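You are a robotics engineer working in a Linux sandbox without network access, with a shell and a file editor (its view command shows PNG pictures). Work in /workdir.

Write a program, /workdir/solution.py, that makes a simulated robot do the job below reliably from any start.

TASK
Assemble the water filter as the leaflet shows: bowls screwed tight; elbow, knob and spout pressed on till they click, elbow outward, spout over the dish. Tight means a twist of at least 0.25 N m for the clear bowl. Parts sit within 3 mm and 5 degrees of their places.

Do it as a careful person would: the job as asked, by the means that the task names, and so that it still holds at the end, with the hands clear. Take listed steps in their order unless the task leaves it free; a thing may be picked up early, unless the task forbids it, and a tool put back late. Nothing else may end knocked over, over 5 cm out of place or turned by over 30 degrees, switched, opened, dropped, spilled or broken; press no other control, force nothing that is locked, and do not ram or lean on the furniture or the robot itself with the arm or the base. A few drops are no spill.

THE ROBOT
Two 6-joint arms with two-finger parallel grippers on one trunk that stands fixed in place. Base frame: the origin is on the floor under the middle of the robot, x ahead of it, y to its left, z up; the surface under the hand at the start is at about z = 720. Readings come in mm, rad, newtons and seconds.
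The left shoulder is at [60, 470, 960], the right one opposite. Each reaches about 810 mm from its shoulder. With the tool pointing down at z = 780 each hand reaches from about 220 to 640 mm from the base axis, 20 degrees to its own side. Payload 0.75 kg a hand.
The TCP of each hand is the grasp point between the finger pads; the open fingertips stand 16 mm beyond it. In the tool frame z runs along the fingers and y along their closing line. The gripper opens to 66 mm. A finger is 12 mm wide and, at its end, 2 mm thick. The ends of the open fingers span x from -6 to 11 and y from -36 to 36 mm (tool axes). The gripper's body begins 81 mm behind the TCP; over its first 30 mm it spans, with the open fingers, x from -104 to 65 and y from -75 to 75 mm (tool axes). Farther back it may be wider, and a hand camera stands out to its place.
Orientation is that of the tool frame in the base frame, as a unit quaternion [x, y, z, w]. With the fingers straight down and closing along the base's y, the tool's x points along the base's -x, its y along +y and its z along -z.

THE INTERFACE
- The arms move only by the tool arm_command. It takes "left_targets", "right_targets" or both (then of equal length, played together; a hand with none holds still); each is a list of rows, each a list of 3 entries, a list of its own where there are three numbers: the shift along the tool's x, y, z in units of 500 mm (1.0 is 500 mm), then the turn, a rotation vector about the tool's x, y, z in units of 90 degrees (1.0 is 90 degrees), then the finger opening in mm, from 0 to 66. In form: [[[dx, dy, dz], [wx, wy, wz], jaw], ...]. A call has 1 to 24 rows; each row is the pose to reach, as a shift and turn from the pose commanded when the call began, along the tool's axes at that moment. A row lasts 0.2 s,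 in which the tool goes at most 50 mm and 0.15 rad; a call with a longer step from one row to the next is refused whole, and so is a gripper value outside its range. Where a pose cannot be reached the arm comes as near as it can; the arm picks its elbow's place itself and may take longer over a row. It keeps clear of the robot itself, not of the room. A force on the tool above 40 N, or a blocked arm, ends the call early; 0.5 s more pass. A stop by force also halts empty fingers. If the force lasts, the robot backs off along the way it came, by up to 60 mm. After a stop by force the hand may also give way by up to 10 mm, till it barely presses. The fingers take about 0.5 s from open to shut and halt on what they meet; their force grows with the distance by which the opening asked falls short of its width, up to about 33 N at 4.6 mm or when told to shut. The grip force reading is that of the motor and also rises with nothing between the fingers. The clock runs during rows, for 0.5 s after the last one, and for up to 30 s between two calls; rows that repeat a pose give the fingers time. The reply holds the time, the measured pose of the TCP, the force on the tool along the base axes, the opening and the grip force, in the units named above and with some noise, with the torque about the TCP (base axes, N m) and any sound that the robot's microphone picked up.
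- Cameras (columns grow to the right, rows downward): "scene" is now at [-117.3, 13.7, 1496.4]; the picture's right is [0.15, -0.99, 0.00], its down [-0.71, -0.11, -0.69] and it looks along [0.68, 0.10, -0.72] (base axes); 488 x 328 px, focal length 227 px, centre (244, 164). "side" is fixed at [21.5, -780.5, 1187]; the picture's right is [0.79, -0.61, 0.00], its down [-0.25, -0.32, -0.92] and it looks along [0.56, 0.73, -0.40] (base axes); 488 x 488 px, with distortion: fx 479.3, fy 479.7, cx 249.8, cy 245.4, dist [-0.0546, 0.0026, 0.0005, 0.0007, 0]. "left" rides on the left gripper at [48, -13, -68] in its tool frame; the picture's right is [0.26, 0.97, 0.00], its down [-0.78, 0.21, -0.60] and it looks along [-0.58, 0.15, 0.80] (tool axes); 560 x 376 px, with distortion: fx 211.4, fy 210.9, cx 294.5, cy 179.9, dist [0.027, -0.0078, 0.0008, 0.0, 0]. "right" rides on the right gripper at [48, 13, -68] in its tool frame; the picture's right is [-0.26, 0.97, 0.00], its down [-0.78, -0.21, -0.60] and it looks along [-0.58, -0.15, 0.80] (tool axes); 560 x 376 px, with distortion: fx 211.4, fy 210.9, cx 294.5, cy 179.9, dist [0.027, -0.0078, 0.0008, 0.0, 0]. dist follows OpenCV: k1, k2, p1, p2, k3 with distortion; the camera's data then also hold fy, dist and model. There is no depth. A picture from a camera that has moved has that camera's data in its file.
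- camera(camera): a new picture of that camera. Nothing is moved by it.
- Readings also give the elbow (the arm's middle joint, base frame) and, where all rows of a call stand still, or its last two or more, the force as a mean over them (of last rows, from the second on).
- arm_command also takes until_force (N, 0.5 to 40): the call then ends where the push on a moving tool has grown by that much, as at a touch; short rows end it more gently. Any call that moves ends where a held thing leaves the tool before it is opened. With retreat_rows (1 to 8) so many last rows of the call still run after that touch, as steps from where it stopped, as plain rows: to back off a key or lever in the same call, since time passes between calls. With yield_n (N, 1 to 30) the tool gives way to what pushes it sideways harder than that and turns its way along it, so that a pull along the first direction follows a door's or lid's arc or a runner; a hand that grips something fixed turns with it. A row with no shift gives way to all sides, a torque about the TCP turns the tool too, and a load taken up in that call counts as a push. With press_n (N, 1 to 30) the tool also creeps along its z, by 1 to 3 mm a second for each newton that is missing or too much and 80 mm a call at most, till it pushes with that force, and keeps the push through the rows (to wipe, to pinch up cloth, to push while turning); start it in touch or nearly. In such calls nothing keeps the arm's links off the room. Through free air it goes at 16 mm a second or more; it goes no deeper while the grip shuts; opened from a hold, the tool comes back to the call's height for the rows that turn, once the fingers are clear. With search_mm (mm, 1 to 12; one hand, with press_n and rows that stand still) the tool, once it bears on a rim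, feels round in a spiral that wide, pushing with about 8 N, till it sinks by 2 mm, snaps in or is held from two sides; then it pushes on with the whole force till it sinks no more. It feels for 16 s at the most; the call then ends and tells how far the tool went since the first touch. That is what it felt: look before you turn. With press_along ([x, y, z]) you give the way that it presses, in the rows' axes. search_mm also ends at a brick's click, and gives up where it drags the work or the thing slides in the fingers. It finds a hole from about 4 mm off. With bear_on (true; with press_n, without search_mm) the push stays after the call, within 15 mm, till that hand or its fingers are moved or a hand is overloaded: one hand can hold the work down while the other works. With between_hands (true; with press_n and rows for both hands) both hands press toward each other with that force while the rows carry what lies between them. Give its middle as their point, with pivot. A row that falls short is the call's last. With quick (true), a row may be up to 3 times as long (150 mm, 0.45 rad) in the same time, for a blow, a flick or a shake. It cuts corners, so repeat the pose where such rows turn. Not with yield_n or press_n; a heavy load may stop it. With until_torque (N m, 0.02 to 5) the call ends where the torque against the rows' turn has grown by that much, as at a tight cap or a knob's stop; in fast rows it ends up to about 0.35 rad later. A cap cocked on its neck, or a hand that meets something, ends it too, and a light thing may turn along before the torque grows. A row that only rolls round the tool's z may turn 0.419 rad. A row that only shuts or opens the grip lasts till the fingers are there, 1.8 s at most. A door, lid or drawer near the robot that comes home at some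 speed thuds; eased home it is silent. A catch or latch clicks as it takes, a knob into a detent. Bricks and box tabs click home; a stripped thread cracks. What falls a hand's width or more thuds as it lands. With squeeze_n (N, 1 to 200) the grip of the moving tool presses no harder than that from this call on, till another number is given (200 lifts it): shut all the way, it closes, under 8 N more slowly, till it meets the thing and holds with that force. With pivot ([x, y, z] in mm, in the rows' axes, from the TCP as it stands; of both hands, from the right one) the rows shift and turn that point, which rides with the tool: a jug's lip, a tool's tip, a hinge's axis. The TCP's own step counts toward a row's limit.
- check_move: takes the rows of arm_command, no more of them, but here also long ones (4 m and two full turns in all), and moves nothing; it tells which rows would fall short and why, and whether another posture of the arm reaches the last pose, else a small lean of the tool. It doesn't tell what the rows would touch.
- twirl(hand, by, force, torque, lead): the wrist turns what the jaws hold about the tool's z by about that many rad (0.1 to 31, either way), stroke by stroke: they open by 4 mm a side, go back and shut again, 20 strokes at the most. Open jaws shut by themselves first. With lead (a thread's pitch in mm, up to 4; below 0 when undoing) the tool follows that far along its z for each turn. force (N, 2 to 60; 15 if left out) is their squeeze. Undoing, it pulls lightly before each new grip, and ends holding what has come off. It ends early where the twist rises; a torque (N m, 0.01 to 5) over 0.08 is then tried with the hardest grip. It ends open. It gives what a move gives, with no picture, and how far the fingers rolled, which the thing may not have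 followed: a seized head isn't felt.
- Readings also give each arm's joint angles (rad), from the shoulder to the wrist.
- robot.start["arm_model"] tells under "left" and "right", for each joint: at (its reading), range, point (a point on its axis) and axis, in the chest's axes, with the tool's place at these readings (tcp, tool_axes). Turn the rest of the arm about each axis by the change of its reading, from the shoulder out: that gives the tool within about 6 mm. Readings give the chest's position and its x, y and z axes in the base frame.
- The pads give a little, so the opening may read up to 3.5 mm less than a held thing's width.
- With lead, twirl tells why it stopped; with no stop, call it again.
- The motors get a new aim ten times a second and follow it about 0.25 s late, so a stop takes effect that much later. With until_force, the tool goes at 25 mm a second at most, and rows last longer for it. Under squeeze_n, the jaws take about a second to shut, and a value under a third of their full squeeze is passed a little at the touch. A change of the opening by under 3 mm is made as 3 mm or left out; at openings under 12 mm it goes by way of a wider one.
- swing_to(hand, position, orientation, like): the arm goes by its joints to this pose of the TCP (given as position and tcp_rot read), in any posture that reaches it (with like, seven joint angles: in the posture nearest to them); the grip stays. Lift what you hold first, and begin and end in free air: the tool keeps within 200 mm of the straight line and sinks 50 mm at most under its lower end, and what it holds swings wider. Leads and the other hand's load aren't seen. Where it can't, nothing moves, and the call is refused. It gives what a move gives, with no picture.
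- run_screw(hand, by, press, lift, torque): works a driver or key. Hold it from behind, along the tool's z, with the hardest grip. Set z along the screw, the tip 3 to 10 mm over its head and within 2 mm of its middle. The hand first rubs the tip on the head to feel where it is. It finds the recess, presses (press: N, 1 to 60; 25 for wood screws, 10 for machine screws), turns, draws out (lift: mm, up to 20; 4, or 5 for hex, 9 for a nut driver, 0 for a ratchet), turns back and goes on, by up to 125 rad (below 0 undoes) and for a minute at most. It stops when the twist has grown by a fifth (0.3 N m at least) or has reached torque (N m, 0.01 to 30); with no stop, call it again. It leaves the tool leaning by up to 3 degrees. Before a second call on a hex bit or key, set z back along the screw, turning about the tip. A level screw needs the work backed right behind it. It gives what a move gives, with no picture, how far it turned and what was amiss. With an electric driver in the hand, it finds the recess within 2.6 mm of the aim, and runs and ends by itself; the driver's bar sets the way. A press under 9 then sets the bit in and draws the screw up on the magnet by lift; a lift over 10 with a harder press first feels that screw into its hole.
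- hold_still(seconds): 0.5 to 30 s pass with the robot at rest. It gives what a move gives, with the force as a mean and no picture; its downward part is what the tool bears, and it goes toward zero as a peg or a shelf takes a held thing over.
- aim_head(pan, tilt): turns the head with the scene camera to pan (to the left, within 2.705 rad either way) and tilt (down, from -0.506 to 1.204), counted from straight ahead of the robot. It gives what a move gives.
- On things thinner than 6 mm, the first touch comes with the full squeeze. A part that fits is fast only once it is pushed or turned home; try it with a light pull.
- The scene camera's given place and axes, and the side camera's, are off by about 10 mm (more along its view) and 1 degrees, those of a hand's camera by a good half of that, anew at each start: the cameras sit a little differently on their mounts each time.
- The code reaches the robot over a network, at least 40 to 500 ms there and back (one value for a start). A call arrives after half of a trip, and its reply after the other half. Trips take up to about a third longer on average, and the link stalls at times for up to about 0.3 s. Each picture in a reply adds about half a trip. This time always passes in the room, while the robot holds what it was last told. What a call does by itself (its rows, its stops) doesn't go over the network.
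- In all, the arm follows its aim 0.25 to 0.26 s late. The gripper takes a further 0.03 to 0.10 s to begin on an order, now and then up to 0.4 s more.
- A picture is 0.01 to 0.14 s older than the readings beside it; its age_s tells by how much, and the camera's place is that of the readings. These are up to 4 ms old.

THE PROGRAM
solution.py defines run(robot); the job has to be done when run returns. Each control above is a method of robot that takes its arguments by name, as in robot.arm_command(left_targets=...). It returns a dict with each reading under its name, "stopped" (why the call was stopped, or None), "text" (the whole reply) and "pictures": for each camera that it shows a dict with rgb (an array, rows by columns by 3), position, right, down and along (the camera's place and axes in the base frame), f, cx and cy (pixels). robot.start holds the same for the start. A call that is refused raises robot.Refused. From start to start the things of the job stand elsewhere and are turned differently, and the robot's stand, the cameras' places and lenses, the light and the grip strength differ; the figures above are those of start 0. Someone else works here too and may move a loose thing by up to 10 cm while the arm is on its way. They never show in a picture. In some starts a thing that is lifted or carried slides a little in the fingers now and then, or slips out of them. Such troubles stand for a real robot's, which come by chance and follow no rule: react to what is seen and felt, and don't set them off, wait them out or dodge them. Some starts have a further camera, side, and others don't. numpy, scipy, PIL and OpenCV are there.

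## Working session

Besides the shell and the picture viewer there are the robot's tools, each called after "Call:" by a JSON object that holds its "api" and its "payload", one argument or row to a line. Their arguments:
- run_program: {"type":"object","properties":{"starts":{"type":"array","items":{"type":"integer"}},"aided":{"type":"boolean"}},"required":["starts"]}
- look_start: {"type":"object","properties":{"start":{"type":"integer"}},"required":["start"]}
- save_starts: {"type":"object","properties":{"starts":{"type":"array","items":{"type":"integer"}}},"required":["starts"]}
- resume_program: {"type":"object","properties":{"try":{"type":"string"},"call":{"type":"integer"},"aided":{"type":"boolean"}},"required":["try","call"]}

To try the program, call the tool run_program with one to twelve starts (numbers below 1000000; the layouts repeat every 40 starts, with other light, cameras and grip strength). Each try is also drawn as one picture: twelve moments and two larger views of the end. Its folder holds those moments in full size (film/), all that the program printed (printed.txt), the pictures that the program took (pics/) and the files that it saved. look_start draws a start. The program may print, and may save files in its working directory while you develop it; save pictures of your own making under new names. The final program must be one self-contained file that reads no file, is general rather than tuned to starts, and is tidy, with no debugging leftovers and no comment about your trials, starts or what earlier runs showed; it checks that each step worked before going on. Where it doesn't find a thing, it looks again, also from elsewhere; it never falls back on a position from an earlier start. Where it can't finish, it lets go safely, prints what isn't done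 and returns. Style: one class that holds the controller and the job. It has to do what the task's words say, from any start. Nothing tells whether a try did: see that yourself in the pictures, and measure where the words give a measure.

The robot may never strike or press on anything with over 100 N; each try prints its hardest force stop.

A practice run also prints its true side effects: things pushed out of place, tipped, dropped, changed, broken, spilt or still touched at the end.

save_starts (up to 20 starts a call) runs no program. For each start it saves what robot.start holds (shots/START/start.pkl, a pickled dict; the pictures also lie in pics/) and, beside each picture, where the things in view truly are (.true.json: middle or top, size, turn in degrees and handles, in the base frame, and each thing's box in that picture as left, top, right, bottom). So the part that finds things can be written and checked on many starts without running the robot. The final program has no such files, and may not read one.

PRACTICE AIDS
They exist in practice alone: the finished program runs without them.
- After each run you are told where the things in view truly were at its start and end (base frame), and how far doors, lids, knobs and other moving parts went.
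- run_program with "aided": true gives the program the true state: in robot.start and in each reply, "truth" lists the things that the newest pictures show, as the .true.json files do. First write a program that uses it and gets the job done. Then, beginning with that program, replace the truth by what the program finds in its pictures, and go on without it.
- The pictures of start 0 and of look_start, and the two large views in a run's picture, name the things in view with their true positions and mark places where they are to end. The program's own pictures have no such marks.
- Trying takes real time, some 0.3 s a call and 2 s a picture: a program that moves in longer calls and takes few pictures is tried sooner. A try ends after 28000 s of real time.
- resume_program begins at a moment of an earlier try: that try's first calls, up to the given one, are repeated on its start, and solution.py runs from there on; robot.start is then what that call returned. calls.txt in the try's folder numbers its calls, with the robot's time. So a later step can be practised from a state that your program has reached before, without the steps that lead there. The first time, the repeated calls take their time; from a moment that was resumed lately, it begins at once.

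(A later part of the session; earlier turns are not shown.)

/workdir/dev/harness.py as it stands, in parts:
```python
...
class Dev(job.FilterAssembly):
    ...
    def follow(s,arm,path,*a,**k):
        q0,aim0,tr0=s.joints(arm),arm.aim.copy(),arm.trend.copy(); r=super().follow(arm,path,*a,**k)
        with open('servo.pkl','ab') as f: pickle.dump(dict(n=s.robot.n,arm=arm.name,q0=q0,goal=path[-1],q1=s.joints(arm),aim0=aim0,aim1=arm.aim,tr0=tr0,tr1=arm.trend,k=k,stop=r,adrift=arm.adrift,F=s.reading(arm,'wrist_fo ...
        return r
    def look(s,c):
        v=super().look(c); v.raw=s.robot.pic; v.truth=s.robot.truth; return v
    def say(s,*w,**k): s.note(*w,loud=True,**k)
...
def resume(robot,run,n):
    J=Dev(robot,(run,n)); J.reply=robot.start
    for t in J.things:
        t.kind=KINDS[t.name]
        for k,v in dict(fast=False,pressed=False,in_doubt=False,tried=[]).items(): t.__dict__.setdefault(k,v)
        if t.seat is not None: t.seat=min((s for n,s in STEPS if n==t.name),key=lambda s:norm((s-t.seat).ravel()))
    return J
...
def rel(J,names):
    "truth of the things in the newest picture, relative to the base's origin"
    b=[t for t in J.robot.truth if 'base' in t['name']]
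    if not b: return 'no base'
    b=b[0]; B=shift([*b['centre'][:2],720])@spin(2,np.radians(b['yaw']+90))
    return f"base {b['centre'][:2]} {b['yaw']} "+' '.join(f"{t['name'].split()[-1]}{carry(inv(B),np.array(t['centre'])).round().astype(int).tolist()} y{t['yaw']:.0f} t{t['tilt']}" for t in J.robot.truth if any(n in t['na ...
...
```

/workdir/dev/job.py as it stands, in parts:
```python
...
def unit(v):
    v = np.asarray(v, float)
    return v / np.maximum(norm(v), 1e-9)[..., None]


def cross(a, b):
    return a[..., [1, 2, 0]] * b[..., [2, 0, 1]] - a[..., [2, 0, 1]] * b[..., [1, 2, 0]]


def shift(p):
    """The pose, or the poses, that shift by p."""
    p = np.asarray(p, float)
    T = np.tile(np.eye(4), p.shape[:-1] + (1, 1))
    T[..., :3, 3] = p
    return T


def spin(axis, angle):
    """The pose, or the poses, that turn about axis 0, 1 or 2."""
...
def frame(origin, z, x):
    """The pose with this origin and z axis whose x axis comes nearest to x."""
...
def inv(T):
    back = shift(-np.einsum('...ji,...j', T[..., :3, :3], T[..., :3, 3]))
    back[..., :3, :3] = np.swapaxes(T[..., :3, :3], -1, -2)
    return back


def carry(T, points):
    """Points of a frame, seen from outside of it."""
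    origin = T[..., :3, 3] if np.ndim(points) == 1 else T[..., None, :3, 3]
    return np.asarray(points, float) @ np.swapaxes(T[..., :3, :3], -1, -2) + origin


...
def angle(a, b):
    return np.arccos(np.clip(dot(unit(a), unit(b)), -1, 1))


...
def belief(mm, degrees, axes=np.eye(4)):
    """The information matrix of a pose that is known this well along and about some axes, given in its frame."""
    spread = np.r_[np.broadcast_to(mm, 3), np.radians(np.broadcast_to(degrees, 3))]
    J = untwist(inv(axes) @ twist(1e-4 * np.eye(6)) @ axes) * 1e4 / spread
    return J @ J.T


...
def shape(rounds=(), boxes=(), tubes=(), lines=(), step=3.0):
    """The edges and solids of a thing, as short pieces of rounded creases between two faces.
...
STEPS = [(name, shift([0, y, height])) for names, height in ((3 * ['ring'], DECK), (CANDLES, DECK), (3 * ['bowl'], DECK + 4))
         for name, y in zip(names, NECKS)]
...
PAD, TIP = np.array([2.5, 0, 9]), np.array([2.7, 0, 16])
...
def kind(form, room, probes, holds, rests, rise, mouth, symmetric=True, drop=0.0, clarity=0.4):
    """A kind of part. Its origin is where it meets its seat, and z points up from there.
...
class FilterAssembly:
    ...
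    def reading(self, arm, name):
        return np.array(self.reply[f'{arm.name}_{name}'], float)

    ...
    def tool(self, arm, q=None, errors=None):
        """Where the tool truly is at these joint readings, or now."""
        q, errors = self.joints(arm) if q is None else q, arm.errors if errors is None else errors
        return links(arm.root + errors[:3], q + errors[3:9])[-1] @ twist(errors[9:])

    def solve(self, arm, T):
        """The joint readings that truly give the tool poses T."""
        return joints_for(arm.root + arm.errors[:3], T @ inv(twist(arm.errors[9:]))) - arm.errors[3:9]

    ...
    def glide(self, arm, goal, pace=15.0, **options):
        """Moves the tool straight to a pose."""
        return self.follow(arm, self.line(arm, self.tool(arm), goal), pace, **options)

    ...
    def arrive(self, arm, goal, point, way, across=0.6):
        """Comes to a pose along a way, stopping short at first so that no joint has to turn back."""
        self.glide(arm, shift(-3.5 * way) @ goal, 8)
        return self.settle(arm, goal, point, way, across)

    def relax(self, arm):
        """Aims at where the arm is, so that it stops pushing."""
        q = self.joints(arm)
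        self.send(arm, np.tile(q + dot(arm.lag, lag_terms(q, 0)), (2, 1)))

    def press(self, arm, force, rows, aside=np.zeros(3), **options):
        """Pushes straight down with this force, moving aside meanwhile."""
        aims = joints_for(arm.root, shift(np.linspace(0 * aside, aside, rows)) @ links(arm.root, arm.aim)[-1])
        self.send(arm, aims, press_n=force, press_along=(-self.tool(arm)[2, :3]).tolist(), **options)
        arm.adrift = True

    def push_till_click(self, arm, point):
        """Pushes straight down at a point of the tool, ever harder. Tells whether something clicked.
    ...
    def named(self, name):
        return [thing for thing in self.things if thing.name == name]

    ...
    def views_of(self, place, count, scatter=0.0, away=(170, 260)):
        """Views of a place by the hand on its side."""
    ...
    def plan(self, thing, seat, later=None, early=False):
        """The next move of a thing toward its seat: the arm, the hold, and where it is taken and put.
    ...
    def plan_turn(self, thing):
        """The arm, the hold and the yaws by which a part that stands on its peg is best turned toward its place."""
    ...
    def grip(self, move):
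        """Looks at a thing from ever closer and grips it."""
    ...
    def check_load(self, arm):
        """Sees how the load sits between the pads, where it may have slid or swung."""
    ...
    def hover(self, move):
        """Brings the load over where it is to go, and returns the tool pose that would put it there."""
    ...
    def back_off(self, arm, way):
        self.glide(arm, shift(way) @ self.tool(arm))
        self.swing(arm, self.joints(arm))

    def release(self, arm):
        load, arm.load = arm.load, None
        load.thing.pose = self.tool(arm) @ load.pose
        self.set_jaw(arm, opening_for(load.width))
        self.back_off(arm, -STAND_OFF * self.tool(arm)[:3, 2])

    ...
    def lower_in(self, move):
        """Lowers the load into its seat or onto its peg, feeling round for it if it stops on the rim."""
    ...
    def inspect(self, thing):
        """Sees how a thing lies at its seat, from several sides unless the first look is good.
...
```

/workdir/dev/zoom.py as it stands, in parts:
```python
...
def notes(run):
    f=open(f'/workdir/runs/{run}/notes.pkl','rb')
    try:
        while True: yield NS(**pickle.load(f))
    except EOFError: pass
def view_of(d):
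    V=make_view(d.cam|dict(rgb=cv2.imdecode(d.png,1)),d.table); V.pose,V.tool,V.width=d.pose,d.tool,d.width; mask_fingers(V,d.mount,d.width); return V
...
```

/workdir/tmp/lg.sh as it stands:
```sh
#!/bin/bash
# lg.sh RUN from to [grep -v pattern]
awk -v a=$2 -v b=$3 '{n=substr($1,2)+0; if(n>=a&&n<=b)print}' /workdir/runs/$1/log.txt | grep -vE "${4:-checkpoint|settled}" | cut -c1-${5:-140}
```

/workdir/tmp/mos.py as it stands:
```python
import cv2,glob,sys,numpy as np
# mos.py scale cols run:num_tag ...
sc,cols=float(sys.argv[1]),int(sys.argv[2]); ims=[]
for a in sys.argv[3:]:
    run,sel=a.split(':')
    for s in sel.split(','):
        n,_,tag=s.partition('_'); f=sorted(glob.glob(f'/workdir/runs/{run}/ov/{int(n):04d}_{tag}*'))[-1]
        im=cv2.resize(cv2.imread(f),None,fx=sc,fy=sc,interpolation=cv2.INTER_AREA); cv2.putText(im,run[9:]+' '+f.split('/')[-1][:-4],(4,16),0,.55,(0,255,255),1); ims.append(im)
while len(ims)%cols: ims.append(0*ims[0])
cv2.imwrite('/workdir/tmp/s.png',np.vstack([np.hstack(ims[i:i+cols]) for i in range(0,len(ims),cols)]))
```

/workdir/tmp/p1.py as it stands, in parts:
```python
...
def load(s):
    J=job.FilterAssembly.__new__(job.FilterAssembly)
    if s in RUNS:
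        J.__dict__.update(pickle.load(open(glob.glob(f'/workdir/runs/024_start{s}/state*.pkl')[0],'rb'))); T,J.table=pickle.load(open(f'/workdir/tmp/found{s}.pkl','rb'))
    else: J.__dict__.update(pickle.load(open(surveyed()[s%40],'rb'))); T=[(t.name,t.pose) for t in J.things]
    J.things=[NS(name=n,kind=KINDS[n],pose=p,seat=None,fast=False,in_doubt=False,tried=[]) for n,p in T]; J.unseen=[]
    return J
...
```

View /workdir/tmp/s.png

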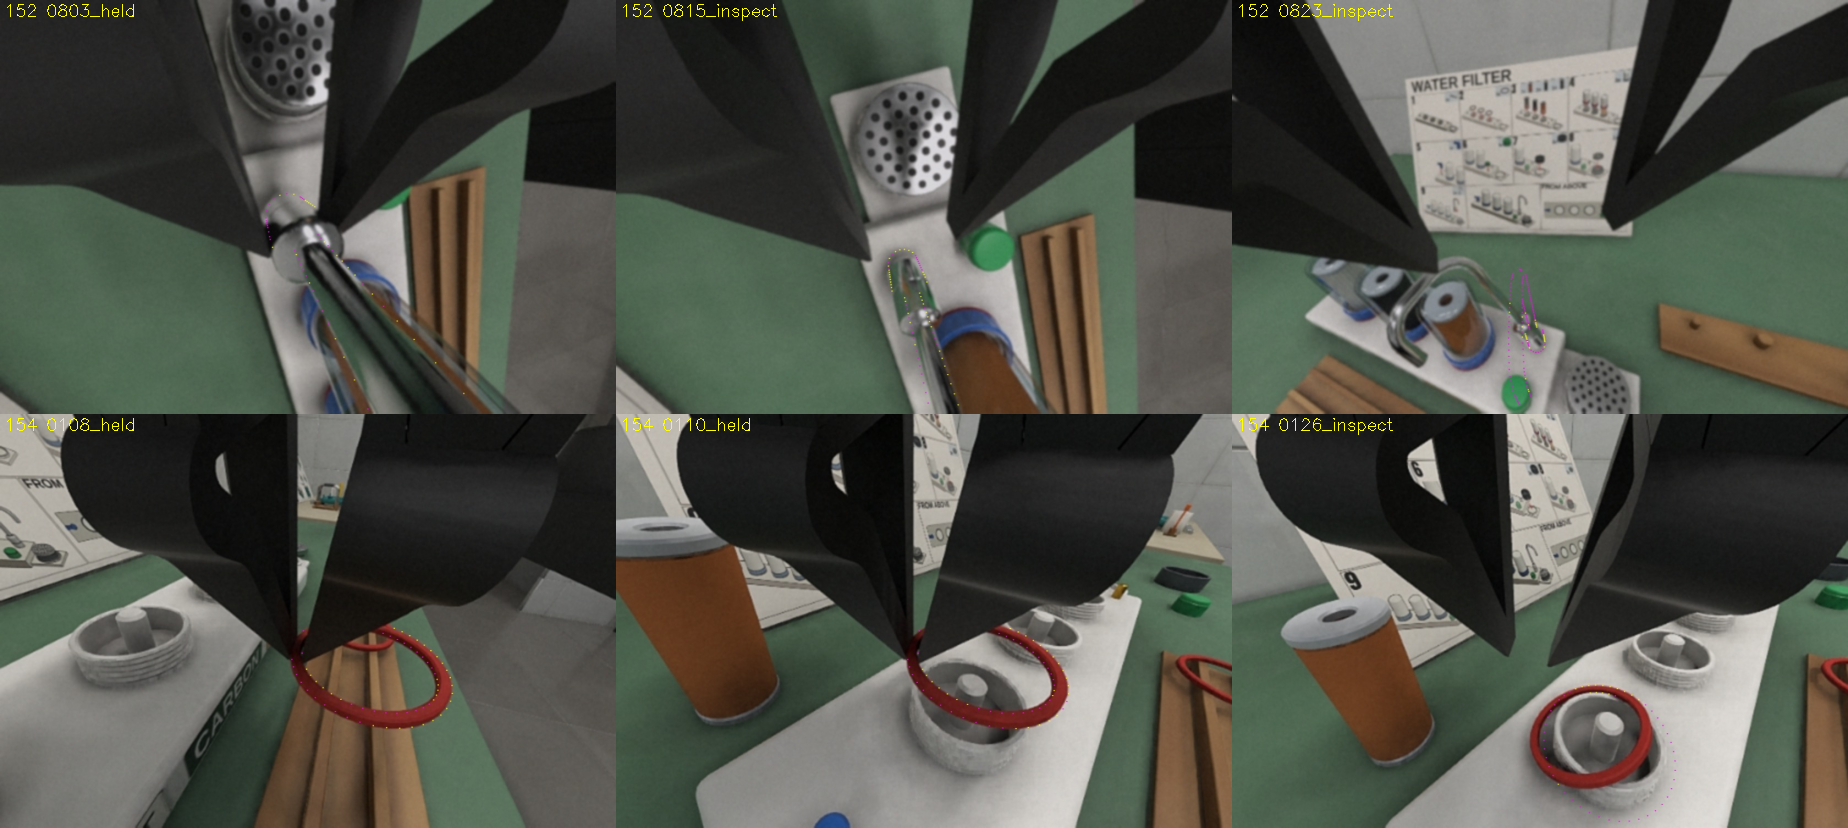

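```bash
cd /workdir && grep -E "^#(317|346|365|366|382) " runs/034_start153/calls_dev.txt | sed 's/right_position.*head pan[^|]*|//; s/left_wrist_force.*left_width/w/' | cut -c1-620; grep -E "^#(811|81[2-9]|82[0-3]) " runs/034_start152/calls_dev.txt | sed 's/left_position.*right_position/R/; s/right_tcp_rot[^|]*|//; s/right_moment.*head pan[^|]*|//' | cut -c1-400; python3 tmp/mos.py 0.5 3 034_start153:316,328,340,357,518,530
```

```text
#317 arm_command {'left_targets': 24} :: clock: 543.2 | left_position: [584.0, 195.6, 840.7] | left_tcp_rot: [0.436, 0.844, -0.261, 0.168] | w: 0.0 | left_grasp_force: 24.2 | left_joint angles: [0.297, 0.824, 0.0, 1.15, 0.695, 1.019, -0.99] | left_elbow: [309.0, 394.1, 1120.0] |  stopped in row 7 (left hand): the held thing left the tool; the commanded pose is now the measured one | 
#346 arm_command {'left_targets': 5} :: clock: 613.4 | left_position: [299.2, 318.6, 791.1] | left_tcp_rot: [0.305, 0.913, 0.098, -0.252] | w: 0.0 | left_grasp_force: 25.3 | left_joint angles: [0.599, 0.503, 0.0, 1.955, -0.052, 1.23, -0.016] | left_elbow: [223.0, 359.1, 1194.1] |  stopped in row 5 (left hand): the held thing left the tool; the commanded pose is now the measured one | 
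#365 arm_command {'left_targets': 24} :: clock: 650.9 | left_position: [146.6, 448.1, 928.3] | left_tcp_rot: [0.368, 0.912, -0.129, -0.122] | w: 66.0 | left_grasp_force: 0.0 | left_joint angles: [-0.049, -0.609, 0.0, 2.608, 0.131, 1.477, -0.85] | left_elbow: [-61.7, 464.0, 1240.1] | left hand out of reach, approached as far as the arm can: row 10 (row 10: the arm would meet the robot's body; short by 4.0 mm and 0.105 rad) |  
#366 swing_to {'hand': 'left', 'position': [149.16, 448.0, 930.06], 'orientation': [0.37, 0.91, -0.13, -0.12]} :: clock: 651.8 | left_position: [146.5, 448.3, 928.1] | left_tcp_rot: [0.368, 0.912, -0.129, -0.123] | w: 66.0 | left_grasp_force: 0.1 | left_joint angles: [-0.049, -0.607, 0.0, 2.608, 0.131, 1.477, -0.85] | left_elbow: [-61.7, 464.0, 1240.1] |  
#382 swing_to {'hand': 'left', 'position': [137.83, 428.98, 932.13], 'orientation': [0.18, 0.98, 0.05, -0.07]} :: clock: 683.9 | left_position: [135.8, 430.5, 929.7] | left_tcp_rot: [0.183, 0.979, 0.051, -0.078] | w: 66.0 | left_grasp_force: 0.1 | left_joint angles: [0.565, -0.763, 0.0, 2.646, -0.037, 1.442, 0.202] | left_elbow: [-78.9, 557.9, 1218.0] |  
#811 arm_command {'right_targets': 10, 'press_n': 8, 'press_along': [-0.76, -0.05, 0.65], 'search_mm': 4} :: clock: 1371.5 | R: [485.6, -56.1, 775.2] |  right_wrist_force: [-1.6, -2.7, 2.2] | right_mean force: [-3.06, 0.4, 8.54] |  stopped in row 10 (right hand): it sank and bears again, or is held from two sides; the commanded pose is now the measured one | 
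#812 arm_command {'right_targets': 1} :: clock: 1372.5 | R: [485.9, -56.1, 775.3] |  right_wrist_force: [-0.1, -0.3, -0.9] | right_mean force: [0.0, -0.59, 0.67] |  
#813 arm_command {'right_targets': 6} :: clock: 1374.3 | R: [479.5, -101.7, 810.8] |  right_wrist_force: [3.0, 2.1, -1.7] |  
#814 swing_to {'hand': 'right', 'position': [485.22, -99.25, 825.02], 'orientation': [0.62, 0.65, 0.36, -0.25]} :: clock: 1375.1 | R: [478.8, -102.6, 810.1] |  right_wrist_force: [0.0, -0.5, -0.3] |  
#816 arm_command {'right_targets': 24} :: clock: 1380.9 | R: [447.1, -92.8, 985.2] |  right_wrist_force: [-2.9, -3.5, -0.4] |  
#817 arm_command {'right_targets': 1} :: clock: 1381.7 | R: [446.7, -93.3, 985.0] |  right_wrist_force: [-3.2, -4.0, -0.8] |  
#819 arm_command {'right_targets': 14} :: clock: 1385.3 | R: [375.7, -136.7, 975.5] |  right_wrist_force: [3.0, 2.0, -0.7] |  
#821 arm_command {'right_targets': 24} :: clock: 1390.8 | R: [416.7, -146.6, 949.6] |  right_wrist_force: [-2.6, -1.5, -0.1] |  
#822 arm_command {'right_targets': 4} :: clock: 1392.2 | R: [423.0, -146.5, 948.8] |  right_wrist_force: [-2.6, -1.3, -0.6] |  
```

View /workdir/tmp/s.png

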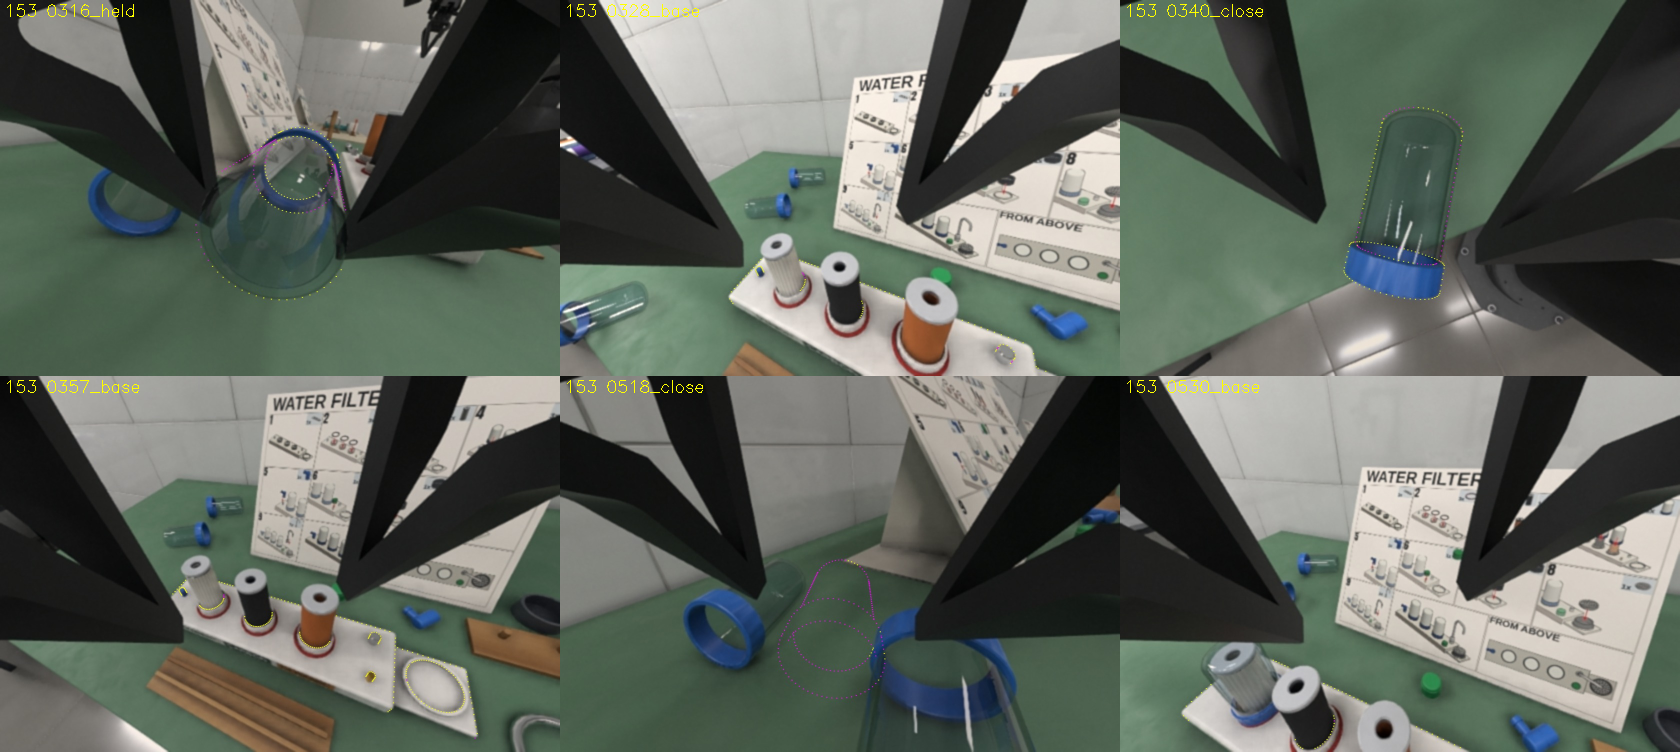

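```bash
cd /workdir && cat > solution.py <<'EOF'
import sys; sys.path.insert(0,'/workdir/dev')
from harness import *
@guarded
def run(robot):
    J=resume(robot,'033_start145',93)
    sp=J.named('spout')[0]; seat=STEPS[13][1]
    move=J.plan(sp,seat); arm=move.arm
    J.grip(move); J.glide(arm,shift(40*Z)@J.tool(arm)); J.check_load(arm); J.lower_in(move)
    J.look(arm); J.say('before',rel(J,['spout']))
    J.say('clicked',J.push_till_click(arm,arm.load.pose[:3,3]))
    J.release(arm); s=J.base@seat; sp.seat,sp.pose=seat,frame(s[:3,3],Z,sp.pose[:3,0])
    ok,pose=J.inspect(sp); sp.pose=pose; J.say('after',rel(J,['spout']))
    move=J.plan_turn(sp); J.grip(move); arm,load=move.arm,move.arm.load
    for k in range(1,7):
        yaw=move.yaws[0]+np.sign(-move.yaws[0])*0.05*k
        J.follow(arm,J.solve(arm,J.base@seat@shift(2*Z)@spin(2,[yaw])@inv(load.pose)),10)
        M=J.reading(arm,'moment'); J.look(arm); J.say('turn',k,M,rel(J,['spout']))
    J.release(arm); J.views_of(carry(sp.pose,sp.kind.middle),1); J.say('end',rel(J,['spout']))
EOF
```

```text
(no output)
```

Call:
{"api": "resume_program", "payload": {
  "try": "033_start145",
  "call": 93,
  "aided": true
}}

```text
start 145: the program ran to its end; ended at 195 s after 58 calls; force stops 0; side effects: none; picture: runs/035_start145/film.png
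truly, at the start (base frame, mm): red seal ring middle [264.0, 27.0, 734.0], turned -90.0 degrees; sediment candle middle [491.0, 9.0, 767.0], turned 120.0 degrees; red seal ring middle [265.0, -54.0, 734.0], turned -90.0 degrees; carbon candle middle [310.0, 198.0, 767.0], turned -4.0 degrees; red seal ring middle [264.0, -147.0, 734.0], turned -90.0 degrees; ceramic candle middle [491.0, 197.0, 767.0], turned 9.0 degrees; drip dish middle [601.0, -406.0, 732.0], turned 174.0 degrees; drip grid middle [251.0, -260.0, 727.0], turned 125.0 degrees; clear bowl middle [613.0, 278.0, 748.0], turned -174.0 degrees; clear bowl middle [446.0, 410.0, 748.0], turned -153.0 degrees; clear bowl middle [401.0, 229.0, 748.0], turned 126.0 degrees; blue inlet elbow middle [509.0, -257.0, 729.0], turned -133.0 degrees; green knob middle [292.0, -478.0, 730.0], turned -122.0 degrees; chrome spout middle [427.0, -459.0, 735.0], turned -126.0 degrees; filter base middle [375.0, -98.0, 746.0], turned -90.0 degrees; leaflet middle [646.0, -94.0, 853.0], turned -89.0 degrees
truly, at the end (base frame, mm): red seal ring middle [264.0, 27.0, 734.0], turned -90.0 degrees; sediment candle middle [491.0, 9.0, 767.0], turned 120.0 degrees; red seal ring middle [265.0, -54.0, 734.0], turned -90.0 degrees; carbon candle middle [310.0, 198.0, 767.0], turned -4.0 degrees; red seal ring middle [264.0, -147.0, 734.0], turned -90.0 degrees; ceramic candle middle [491.0, 197.0, 767.0], turned 9.0 degrees; drip dish middle [601.0, -406.0, 732.0], turned 174.0 degrees; drip grid middle [251.0, -260.0, 727.0], turned 125.0 degrees; clear bowl middle [613.0, 278.0, 748.0], turned -174.0 degrees; clear bowl middle [446.0, 410.0, 748.0], turned -153.0 degrees; clear bowl middle [401.0, 229.0, 748.0], turned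 126.0 degrees; blue inlet elbow middle [509.0, -257.0, 729.0], turned -133.0 degrees; green knob middle [292.0, -478.0, 730.0], turned -122.0 degrees; chrome spout middle [368.0, -206.0, 827.0], turned -177.0 degrees; filter base middle [377.0, -100.0, 746.0], turned -89.0 degrees; leaflet middle [646.0, -94.0, 853.0], turned -89.0 degrees
#111 before base [375.0, -98.0] -90.0 spout[-10, -103, 114] y-178 t2
#115 clicked True
#127 after base [375.0, -99.0] -90.0 spout[-11, -105, 107] y-178 t0
#136 turn 1 [-0.14 -0.09 -0.10] base [375.0, -99.0] -90.0 spout[-11, -105, 107] y-178 t0
#138 turn 2 [-0.14 0.23 -0.26] base [375.0, -99.0] -90.0 spout[-11, -105, 107] y-178 t0
#140 turn 3 [-0.25 0.20 -0.26] base [375.0, -99.0] -90.0 spout[-10, -105, 107] y-177 t0
#142 turn 4 [-0.30 0.08 -0.32] base [377.0, -100.0] -90.0 spout[-10, -105, 107] y-177 t0
#144 turn 5 [-0.44 -0.04 -0.37] base [377.0, -100.0] -89.0 spout[-11, -106, 107] y-177 t0
#146 turn 6 [-0.52 0.10 -0.48] base [377.0, -100.0] -89.0 spout[-12, -106, 107] y-177 t0
#151 end base [377.0, -100.0] -89.0 spout[-11, -106, 107] y-177 t0
```

```bash
cd /workdir; cat > tmp/q1.py <<'EOF'
import sys,glob; sys.path.insert(0,'/workdir/dev')
from zoom import *
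for r in sorted(glob.glob('/workdir/runs/03[2345]_*')):
    run=r.split('/')[-1]; out=[]
    for d in notes(run):
        if d.words[0] in('inspect','held') and d.words[1]=='spout' and d.truth:
            t=[t for t in d.truth if 'spout' in t['name']]
            if t and t[0]['tilt']<45: out.append(f"{d.n}{d.words[0][0]} z{t[0]['centre'][2]-720:.0f} t{t[0]['tilt']}")
    print(run,' | '.join(out))
print(t[0])
EOF
python3 tmp/q1.py; tmp/lg.sh 035_start145 100 116 checkpoint
```

```text
032_start131 133h z128 t9 | 143h z131 t11 | 153h z131 t11 | 206h z132 t5 | 218i z108 t0 | 225i z108 t0 | 234h z108 t0 | 244i z107 t0 | 251i z107 t0
032_start132 105h z131 t1 | 114i z108 t0 | 122i z108 t0 | 131h z111 t1 | 142i z107 t0 | 149i z107 t0
032_start133 111h z140 t1 | 122i z108 t0 | 129i z108 t0 | 138h z109 t1 | 151i z107 t0
032_start134 104h z133 t3 | 116i z108 t0 | 123i z108 t0 | 132h z110 t1 | 146i z107 t0
032_start136 108h z134 t1 | 131i z108 t0 | 140i z108 t0 | 150h z110 t1 | 163i z107 t0 | 170i z107 t0
032_start137 106h z133 t1 | 154h z139 t1 | 165i z108 t0 | 173i z108 t0 | 182h z110 t1 | 193i z107 t0 | 199i z107 t0
033_start140 126h z138 t3 | 138i z118 t37
033_start142 106h z133 t3 | 119h z134 t1 | 129i z108 t0 | 135i z108 t0 | 144h z109 t2 | 154i z108 t0 | 161i z108 t0 | 177i z107 t0
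033_start143 124h z141 t1 | 134i z95 t32 | 142i z94 t31
033_start144 125h z133 t3 | 139i z108 t0 | 146i z108 t0 | 155h z110 t1 | 165i z108 t0 | 172i z108 t0 | 188i z107 t0
033_start145 106h z138 t3 | 116i z108 t0 | 124i z108 t0 | 133h z110 t1 | 140i z108 t0 | 156i z107 t0 | 163i z107 t0
033_start146 154h z130 t0 | 163i z108 t0 | 171i z108 t0 | 180h z109 t1 | 189i z108 t0 | 206i z107 t0
034_start147 792h z135 t8 | 805i z108 t0 | 812i z108 t0 | 821h z109 t1 | 831i z107 t0
034_start148 900h z134 t3 | 912i z108 t0 | 920i z108 t0 | 929h z109 t0 | 939i z107 t0
034_start150 916h z140 t1 | 926i z108 t0 | 933i z108 t0 | 943h z111 t2 | 955i z107 t0
034_start152 803h z136 t1 | 815i z111 t22 | 823i z111 t22
034_start153 
034_start154 
035_start145 105h z138 t3 | 119i z107 t0 | 127i z107 t0
{'name': 'chrome spout', 'centre': [364.0, -204.0, 827.0], 'size': [90.0, 42.0, 157.0], 'yaw': -178.0, 'tilt': 0, 'foot_top_z': [748.0, 905.0]}
#100 gripped [21.1] [33.3]
#102 held spout 0.52 26 [0.03 0.02 0.24 -1.29 -0.75 0.33] [21.1]
#105 held spout 0.44 22 [-0.04 0.14 -0.10 0.06 -0.03 0.04] [21.1]
#105 base 0.88 121 [0.26 -0.03 0.09 0.49 -0.08 0.04]
#109 settled 2 [-0.51 -0.62 -0.89 -0.41 0.10 -0.03]
#110 lowered spout [0.22 -1.23 2.84 -0.44 -0.22 0.13] [-1.00 0.20 2.00] None
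#111 before base [375.0, -98.0] -90.0 spout[-10, -103, 114] y-178 t2
#112 push 10 [-0.90 1.50 4.7] [400.7 -225.5 764.9] False None
#113 push 18 [-2.00 -0.60 19.8] [401.0 -225.7 763.8] False None
#114 push 24 [-3.6 -0.40 26.1] [400.7 -225.4 763.2] True None
#115 clicked True
```

```bash
cd /workdir && cat > tmp/q2.py <<'EOF'
import sys,glob; sys.path.insert(0,'/workdir/dev')
from zoom import *
K=KINDS['spout']; A=np.arange(-20,21,4)
print(' '*34,' '.join(f'{a:4d}' for a in A))
for r in sorted(glob.glob('/workdir/runs/03[2345]_*')):
    run=r.split('/')[-1]
    for d in notes(run):
        if d.words[0]=='held' and d.words[1]=='spout' and d.truth and d.width>15:
            t=[t for t in d.truth if 'spout' in t['name']]
            if not(t and t[0]['tilt']<45): continue
            V=view_of(d); pads=d.tool@shift(PAD); res=[]
            for a in A:
                g=pads@spin(1,np.radians(a))@inv(pads)@d.fit
                res.append(fit([V],K.form,g,belief((3,.4,3),(1.5,2,1.5),inv(g)@pads),(9,5,3,2)))
            b=max(res,key=lambda r:r.count)
            print(run[9:],d.n,f"true {t[0]['tilt']:2d} old {np.degrees(angle(d.fit[:3,2],Z)):4.1f} new {np.degrees(angle(b.pose[:3,2],Z)):4.1f}",' '.join(f'{r.count:4d}' for r in res),f'{b.share:.2f}')
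EOF
python3 tmp/q2.py; python3 dev/zoom.py 376 0.4 4 "032_start131:(133|143) held" "034_start147:792 held" "034_start152:803 held"
```

```text
                                    -20  -16  -12   -8   -4    0    4    8   12   16   20
131 133 true  9 old  2.1 new 19.4   26   32   35   37   41   45   45   49   54   61   64 0.60
131 143 true 11 old  0.6 new 20.0   31   30   38   38   40   44   42   38   50   55   67 0.66
131 153 true 11 old  0.2 new 19.4   19   25   34   37   32   43   39   44   43   55   72 0.71
131 206 true  5 old  2.1 new  9.0   19   23   23   44   31   33   31   20   29   18   12 0.77
132 105 true  1 old  2.5 new  6.7   21   23   16   23   29   26   23   25   23   18   24 0.58
133 111 true  1 old  1.4 new  6.2   19   22   20   35   28   24   23   29   27   30   15 0.73
134 104 true  3 old  1.9 new 10.2   24   25   30   35   63   56   55   55   68   64   39 0.73
136 108 true  1 old  1.3 new  5.0   29   33   36   37   37   57   67   64   64   41   46 0.85
137 106 true  1 old  2.7 new 17.8   29   39   47   40   43   51   58   58   42   63   57 0.63
137 154 true  1 old  1.8 new  9.6   17   21   22   22   22   25   19   29   26   20   21 0.51
140 126 true  3 old  1.7 new  3.0   20   24   17   36   38   35   34   35   30   23   24 0.70
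142 106 true  3 old  1.0 new  1.0   24   24   23   24   27   32   29   26   21   19   23 0.68
142 119 true  1 old  0.5 new  4.1   18   22   24   24   31   34   36   25   19   20   23 0.67
143 124 true  1 old  1.1 new  3.2   14    9    9   22   33   20   28   18   22   26   18 0.66
144 125 true  3 old  0.8 new  7.9   25   26   29   28   46   48   53   55   51   51   40 0.68
145 106 true  3 old  0.3 new  7.9   16   13   15   18   22   20   19   27   24   17   25 0.51
146 154 true  0 old  4.6 new  1.7   20   21   19   28   25   31   38   34   24   28   29 0.69
147 792 true  8 old  0.5 new  3.4   22   20   31   40   44   50   63   56   58   39   36 0.78
148 900 true  3 old  2.5 new 16.6   30   32   41   42   36   42   47   52   54   56   54 0.50
150 916 true  1 old  2.0 new  2.0   16   16   14   29   31   29   28   15   12   24   13 0.63
152 803 true  1 old  4.8 new  5.0   21   12   14   13   18   27   12   21   17    8    7 0.49
145 105 true  3 old  0.2 new  7.6   15   13   19   15   19   18   23   27   19   23   20 0.50
```

View /workdir/tmp/s.png

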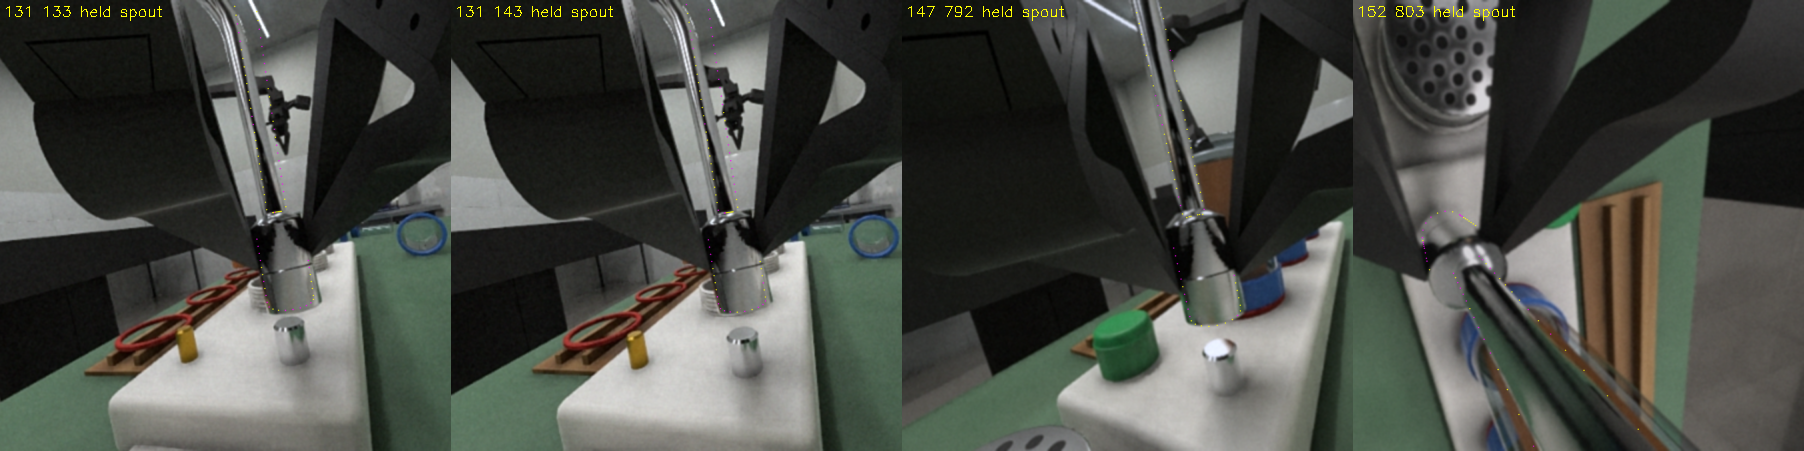

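```bash
cd /workdir && cat > tmp/q3.py <<'EOF'
import sys,glob; sys.path.insert(0,'/workdir/dev')
from zoom import *
def form(rs,rt,h=29):
    x, z = np.array([(0, 37), (0, 130), (9, 142.5), (20, 149.5), (55, 150.5), (71, 144), (75, 131), (75.5, 111)]).T
    return shape([((0, 0, 0), Z, h, rs, 0, 0.7, 'chrome', 'sf'), ((0, 0, h-1), Z, 9, rs, 0, 8, 'chrome', 't')],tubes=[(np.c_[x,0*x,z], rt, 'chrome')])
D=[]
for r in sorted(glob.glob('/workdir/runs/03[2345]_*')):
    run=r.split('/')[-1]
    for d in notes(run):
        if d.words[0] in('held','inspect','close') and d.words[1]=='spout' and d.truth:
            t=[t for t in d.truth if 'spout' in t['name']]
            if t: d.t=t[0]; d.run=run; D.append(d)
pickle.dump(D,open('tmp/spouts.pkl','wb'))
# true silhouettes: gradient profile across the outline for snapped/standing spouts, pose from base + truth yaw
for tag,sel in (('standing',lambda d:d.words[0]!='held' and d.t['tilt']==0 and abs(d.t['centre'][2]-827.5)<1),('lying',lambda d:d.words[0]=='close' and d.t['tilt']>70),('held',lambda d:d.words[0]=='held' and d.width>15)):
    S=[d for d in D if sel(d)][::2]; V=[view_of(d) for d in S]; print(tag,len(S))
    for rs,rt in ((9.5,3.85),(10,4.2),(10.5,4.5),(11,4.5),(11,5),(11.5,5.3)):
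        F=form(rs,rt); R=[fit([v],F,d.fit,belief((3,3,2),(2,2,4)),(9,5,3,2)) for v,d in zip(V,S)]
        print(rs,rt,f'{np.mean([r.share for r in R]):.3f}',f'{np.mean([np.concatenate([e.weight for e in r.edges]).mean() for r in R]):.3f}')
EOF
python3 tmp/q3.py; python3 dev/zoom.py 200 0.9 3 "034_start147:(792 held|805 inspect|812 inspect)" "034_start150:(916 held|926 inspect|933 inspect)"
```

```text
standing 44
9.5 3.85 0.652 nan
10 4.2 0.643 nan
10.5 4.5 0.670 nan
11 4.5 0.669 nan
11 5 0.623 nan
11.5 5.3 0.584 nan
lying 30
9.5 3.85 0.728 0.837
10 4.2 0.646 0.755
10.5 4.5 0.582 0.670
11 4.5 0.567 0.634
11 5 0.545 0.563
11.5 5.3 0.468 0.519
held 27
9.5 3.85 0.667 0.617
10 4.2 0.672 0.617
10.5 4.5 0.638 0.605
11 4.5 0.668 0.609
11 5 0.589 0.531
11.5 5.3 0.542 0.489/workdir/tmp/q3.py:19: RuntimeWarning: Mean of empty slice.
  print(rs,rt,f'{np.mean([r.share for r in R]):.3f}',f'{np.mean([np.concatenate([e.weight for e in r.edges]).mean() for r in R]):.3f}')
numpy/_core/_methods.py:144: RuntimeWarning: invalid value encountered in scalar divide
  ret = ret.dtype.type(ret / rcount)
```

View /workdir/tmp/s.png

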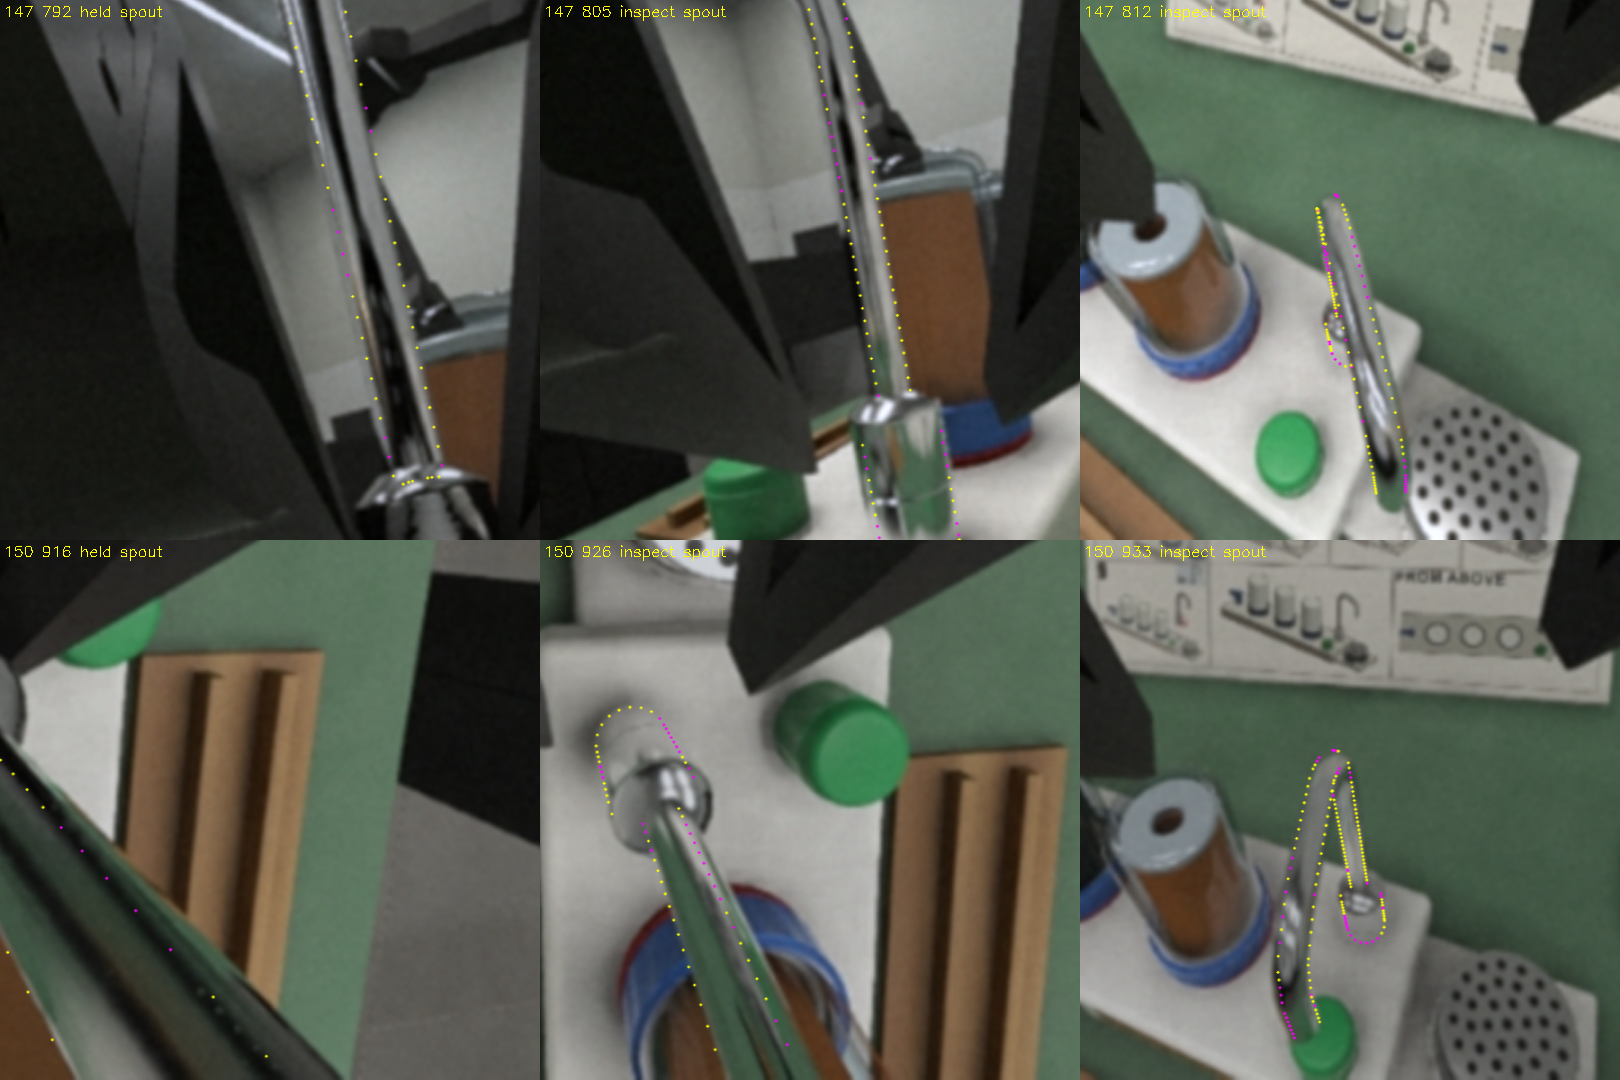

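```bash
cd /workdir && cat > solution.py <<'EOF'
import sys; sys.path.insert(0,'/workdir/dev')
from harness import *
@guarded
def run(robot):
    J=resume(robot,'033_start145',93)
    sp=J.named('spout')[0]; seat=STEPS[13][1]
    move=J.plan(sp,seat); arm=move.arm
    J.grip(move); J.glide(arm,shift(40*Z)@J.tool(arm)); true=arm.load.pose.copy()
    def tr():
        J.look(arm); t=[t for t in J.robot.truth if 'spout' in t['name']][0]; b=[t for t in J.robot.truth if 'base' in t['name']]
        e=carry(J.tool(arm),PAD)-carry(goal,PAD)
        return f"z{t['centre'][2]-828:.0f} t{t['tilt']} pad({e@way:.1f},{e@np.cross(Z,way):.1f},{e[2]:.1f})"+(f" b{b[0]['centre'][:2]}" if b else '')
    J.check_load=lambda arm:J.look(arm)
    for tilt,dx,dy in ((0,0,0),(10,0,0),(-10,0,0),(0,4,0),(0,-4,0),(12,3,2),(-12,-3,-2)):
        arm.load.pose=shift(PAD)@spin(1,np.radians(tilt))@shift(-PAD)@true
        goal=J.hover(move); way=unit(goal[:3,2]*[1,1,0]); out=[]
        J.arrive(arm,shift(21*Z+dx*way+dy*np.cross(Z,way))@goal,arm.load.pose[:3,3],-Z); out.append(tr())
        J.press(arm,4,10); out.append('P '+tr()); h=(J.tool(arm)-goal)[2,3]
        if h>7: J.press(arm,4,10,search_mm=4); out.append('S '+tr())
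        c=(carry(goal,PAD)-carry(J.tool(arm),PAD))*[1,1,0]
        for aside in (c+9*way,-18*way,18*way,-9*way):
            J.press(arm,7,6,aside=aside); out.append('W '+tr())
        J.say(tilt,dx,dy,' | '.join(o.split(' b')[0] for o in out),out[-1].split(' b')[-1],J.reply['text'].count('snap'))
        J.relax(arm); J.back_off(arm,30*Z)
EOF
```

```text
(no output)
```

Call:
{"api": "resume_program", "payload": {
  "try": "033_start145",
  "call": 93,
  "aided": true
}}

```text
start 145: the program ran to its end; ended at 250 s after 100 calls; force stops 1, the hardest at 42 N; side effects: wf spout is still touched; picture: runs/036_start145/film.png
truly, at the start (base frame, mm): red seal ring middle [264.0, 27.0, 734.0], turned -90.0 degrees; sediment candle middle [491.0, 9.0, 767.0], turned 120.0 degrees; red seal ring middle [265.0, -54.0, 734.0], turned -90.0 degrees; carbon candle middle [310.0, 198.0, 767.0], turned -4.0 degrees; red seal ring middle [264.0, -147.0, 734.0], turned -90.0 degrees; ceramic candle middle [491.0, 197.0, 767.0], turned 9.0 degrees; drip dish middle [601.0, -406.0, 732.0], turned 174.0 degrees; drip grid middle [251.0, -260.0, 727.0], turned 125.0 degrees; clear bowl middle [613.0, 278.0, 748.0], turned -174.0 degrees; clear bowl middle [446.0, 410.0, 748.0], turned -153.0 degrees; clear bowl middle [401.0, 229.0, 748.0], turned 126.0 degrees; blue inlet elbow middle [509.0, -257.0, 729.0], turned -133.0 degrees; green knob middle [292.0, -478.0, 730.0], turned -122.0 degrees; chrome spout middle [427.0, -459.0, 735.0], turned -126.0 degrees; filter base middle [375.0, -98.0, 746.0], turned -90.0 degrees; leaflet middle [646.0, -94.0, 853.0], turned -89.0 degrees
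truly, at the end (base frame, mm): red seal ring middle [264.0, 27.0, 734.0], turned -90.0 degrees; sediment candle middle [491.0, 9.0, 767.0], turned 120.0 degrees; red seal ring middle [265.0, -54.0, 734.0], turned -90.0 degrees; carbon candle middle [310.0, 198.0, 767.0], turned -4.0 degrees; red seal ring middle [264.0, -147.0, 734.0], turned -90.0 degrees; ceramic candle middle [491.0, 197.0, 767.0], turned 9.0 degrees; drip dish middle [601.0, -406.0, 732.0], turned 174.0 degrees; drip grid middle [251.0, -260.0, 727.0], turned 125.0 degrees; clear bowl middle [613.0, 278.0, 748.0], turned -174.0 degrees; clear bowl middle [446.0, 410.0, 748.0], turned -153.0 degrees; clear bowl middle [401.0, 229.0, 748.0], turned 126.0 degrees; blue inlet elbow middle [509.0, -257.0, 729.0], turned -133.0 degrees; green knob middle [292.0, -478.0, 730.0], turned -122.0 degrees; chrome spout middle [369.0, -211.0, 828.0], turned -170.0 degrees; filter base middle [378.0, -102.0, 746.0], turned -89.0 degrees; leaflet middle [646.0, -94.0, 853.0], turned -89.0 degrees
#125 0 0 0 z23 t0 pad(0.1,0.3,20.1) | P z14 t0 pad(1.0,1.5,10.2) | S z0 t0 pad(2.1,-0.3,-3.6) | W z0 t0 pad(2.4,-1.2,-3.8) | W z0 t0 pad(0.8,0.1,-3.3) | W z0 t0 pad(1.5,-0.8,-4.3) | W z0 t0 pad(1.8,-0.5,-4.1) [375.0, -99.0] 0
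#147 10 0 0 z22 t11 pad(0.2,0.6,20.7) | P z13 t11 pad(1.9,-0.4,11.1) | S z5 t11 pad(4.1,-0.5,3.2) | W z5 t10 pad(4.1,-0.7,2.9) | W z5 t10 pad(2.4,0.8,3.0) | W z5 t9 pad(2.3,0.4,2.1) | W z5 t9 pad(2.2,0.6,2.0) [375.0, -100.0] 0
#173 -10 0 0 z26 t10 pad(-0.2,-0.6,21.5) | P z13 t11 pad(-0.5,-2.6,8.5) | S z5 t12 pad(0.1,0.8,2.5) | W z2 t4 pad(2.6,-0.4,-1.8) | W z3 t5 pad(0.4,2.0,-0.4) | W z2 t4 pad(1.1,-1.4,-2.2) | W z3 t4 pad(1.3,-1.5,-1.7) [378.0, -102.0] 0
#192 0 4 0 z25 t5 pad(4.4,0.4,21.2) | P z7 t9 pad(4.5,-0.2,3.5) | W z5 t9 pad(4.7,-0.9,1.2) | W z4 t8 pad(3.8,0.0,1.3) | W z0 t0 pad(2.1,-0.9,-5.1) | W z0 t0 pad(3.1,-1.2,-5.2) [378.0, -102.0] 0
EXC Trouble('stopped in row 2 (right hand): the force on the tool passed its limit at 42 N (the readings are from after the stop); the commanded pose is now the measured one') send:793 < relax:860 < run:24 < run:82
```

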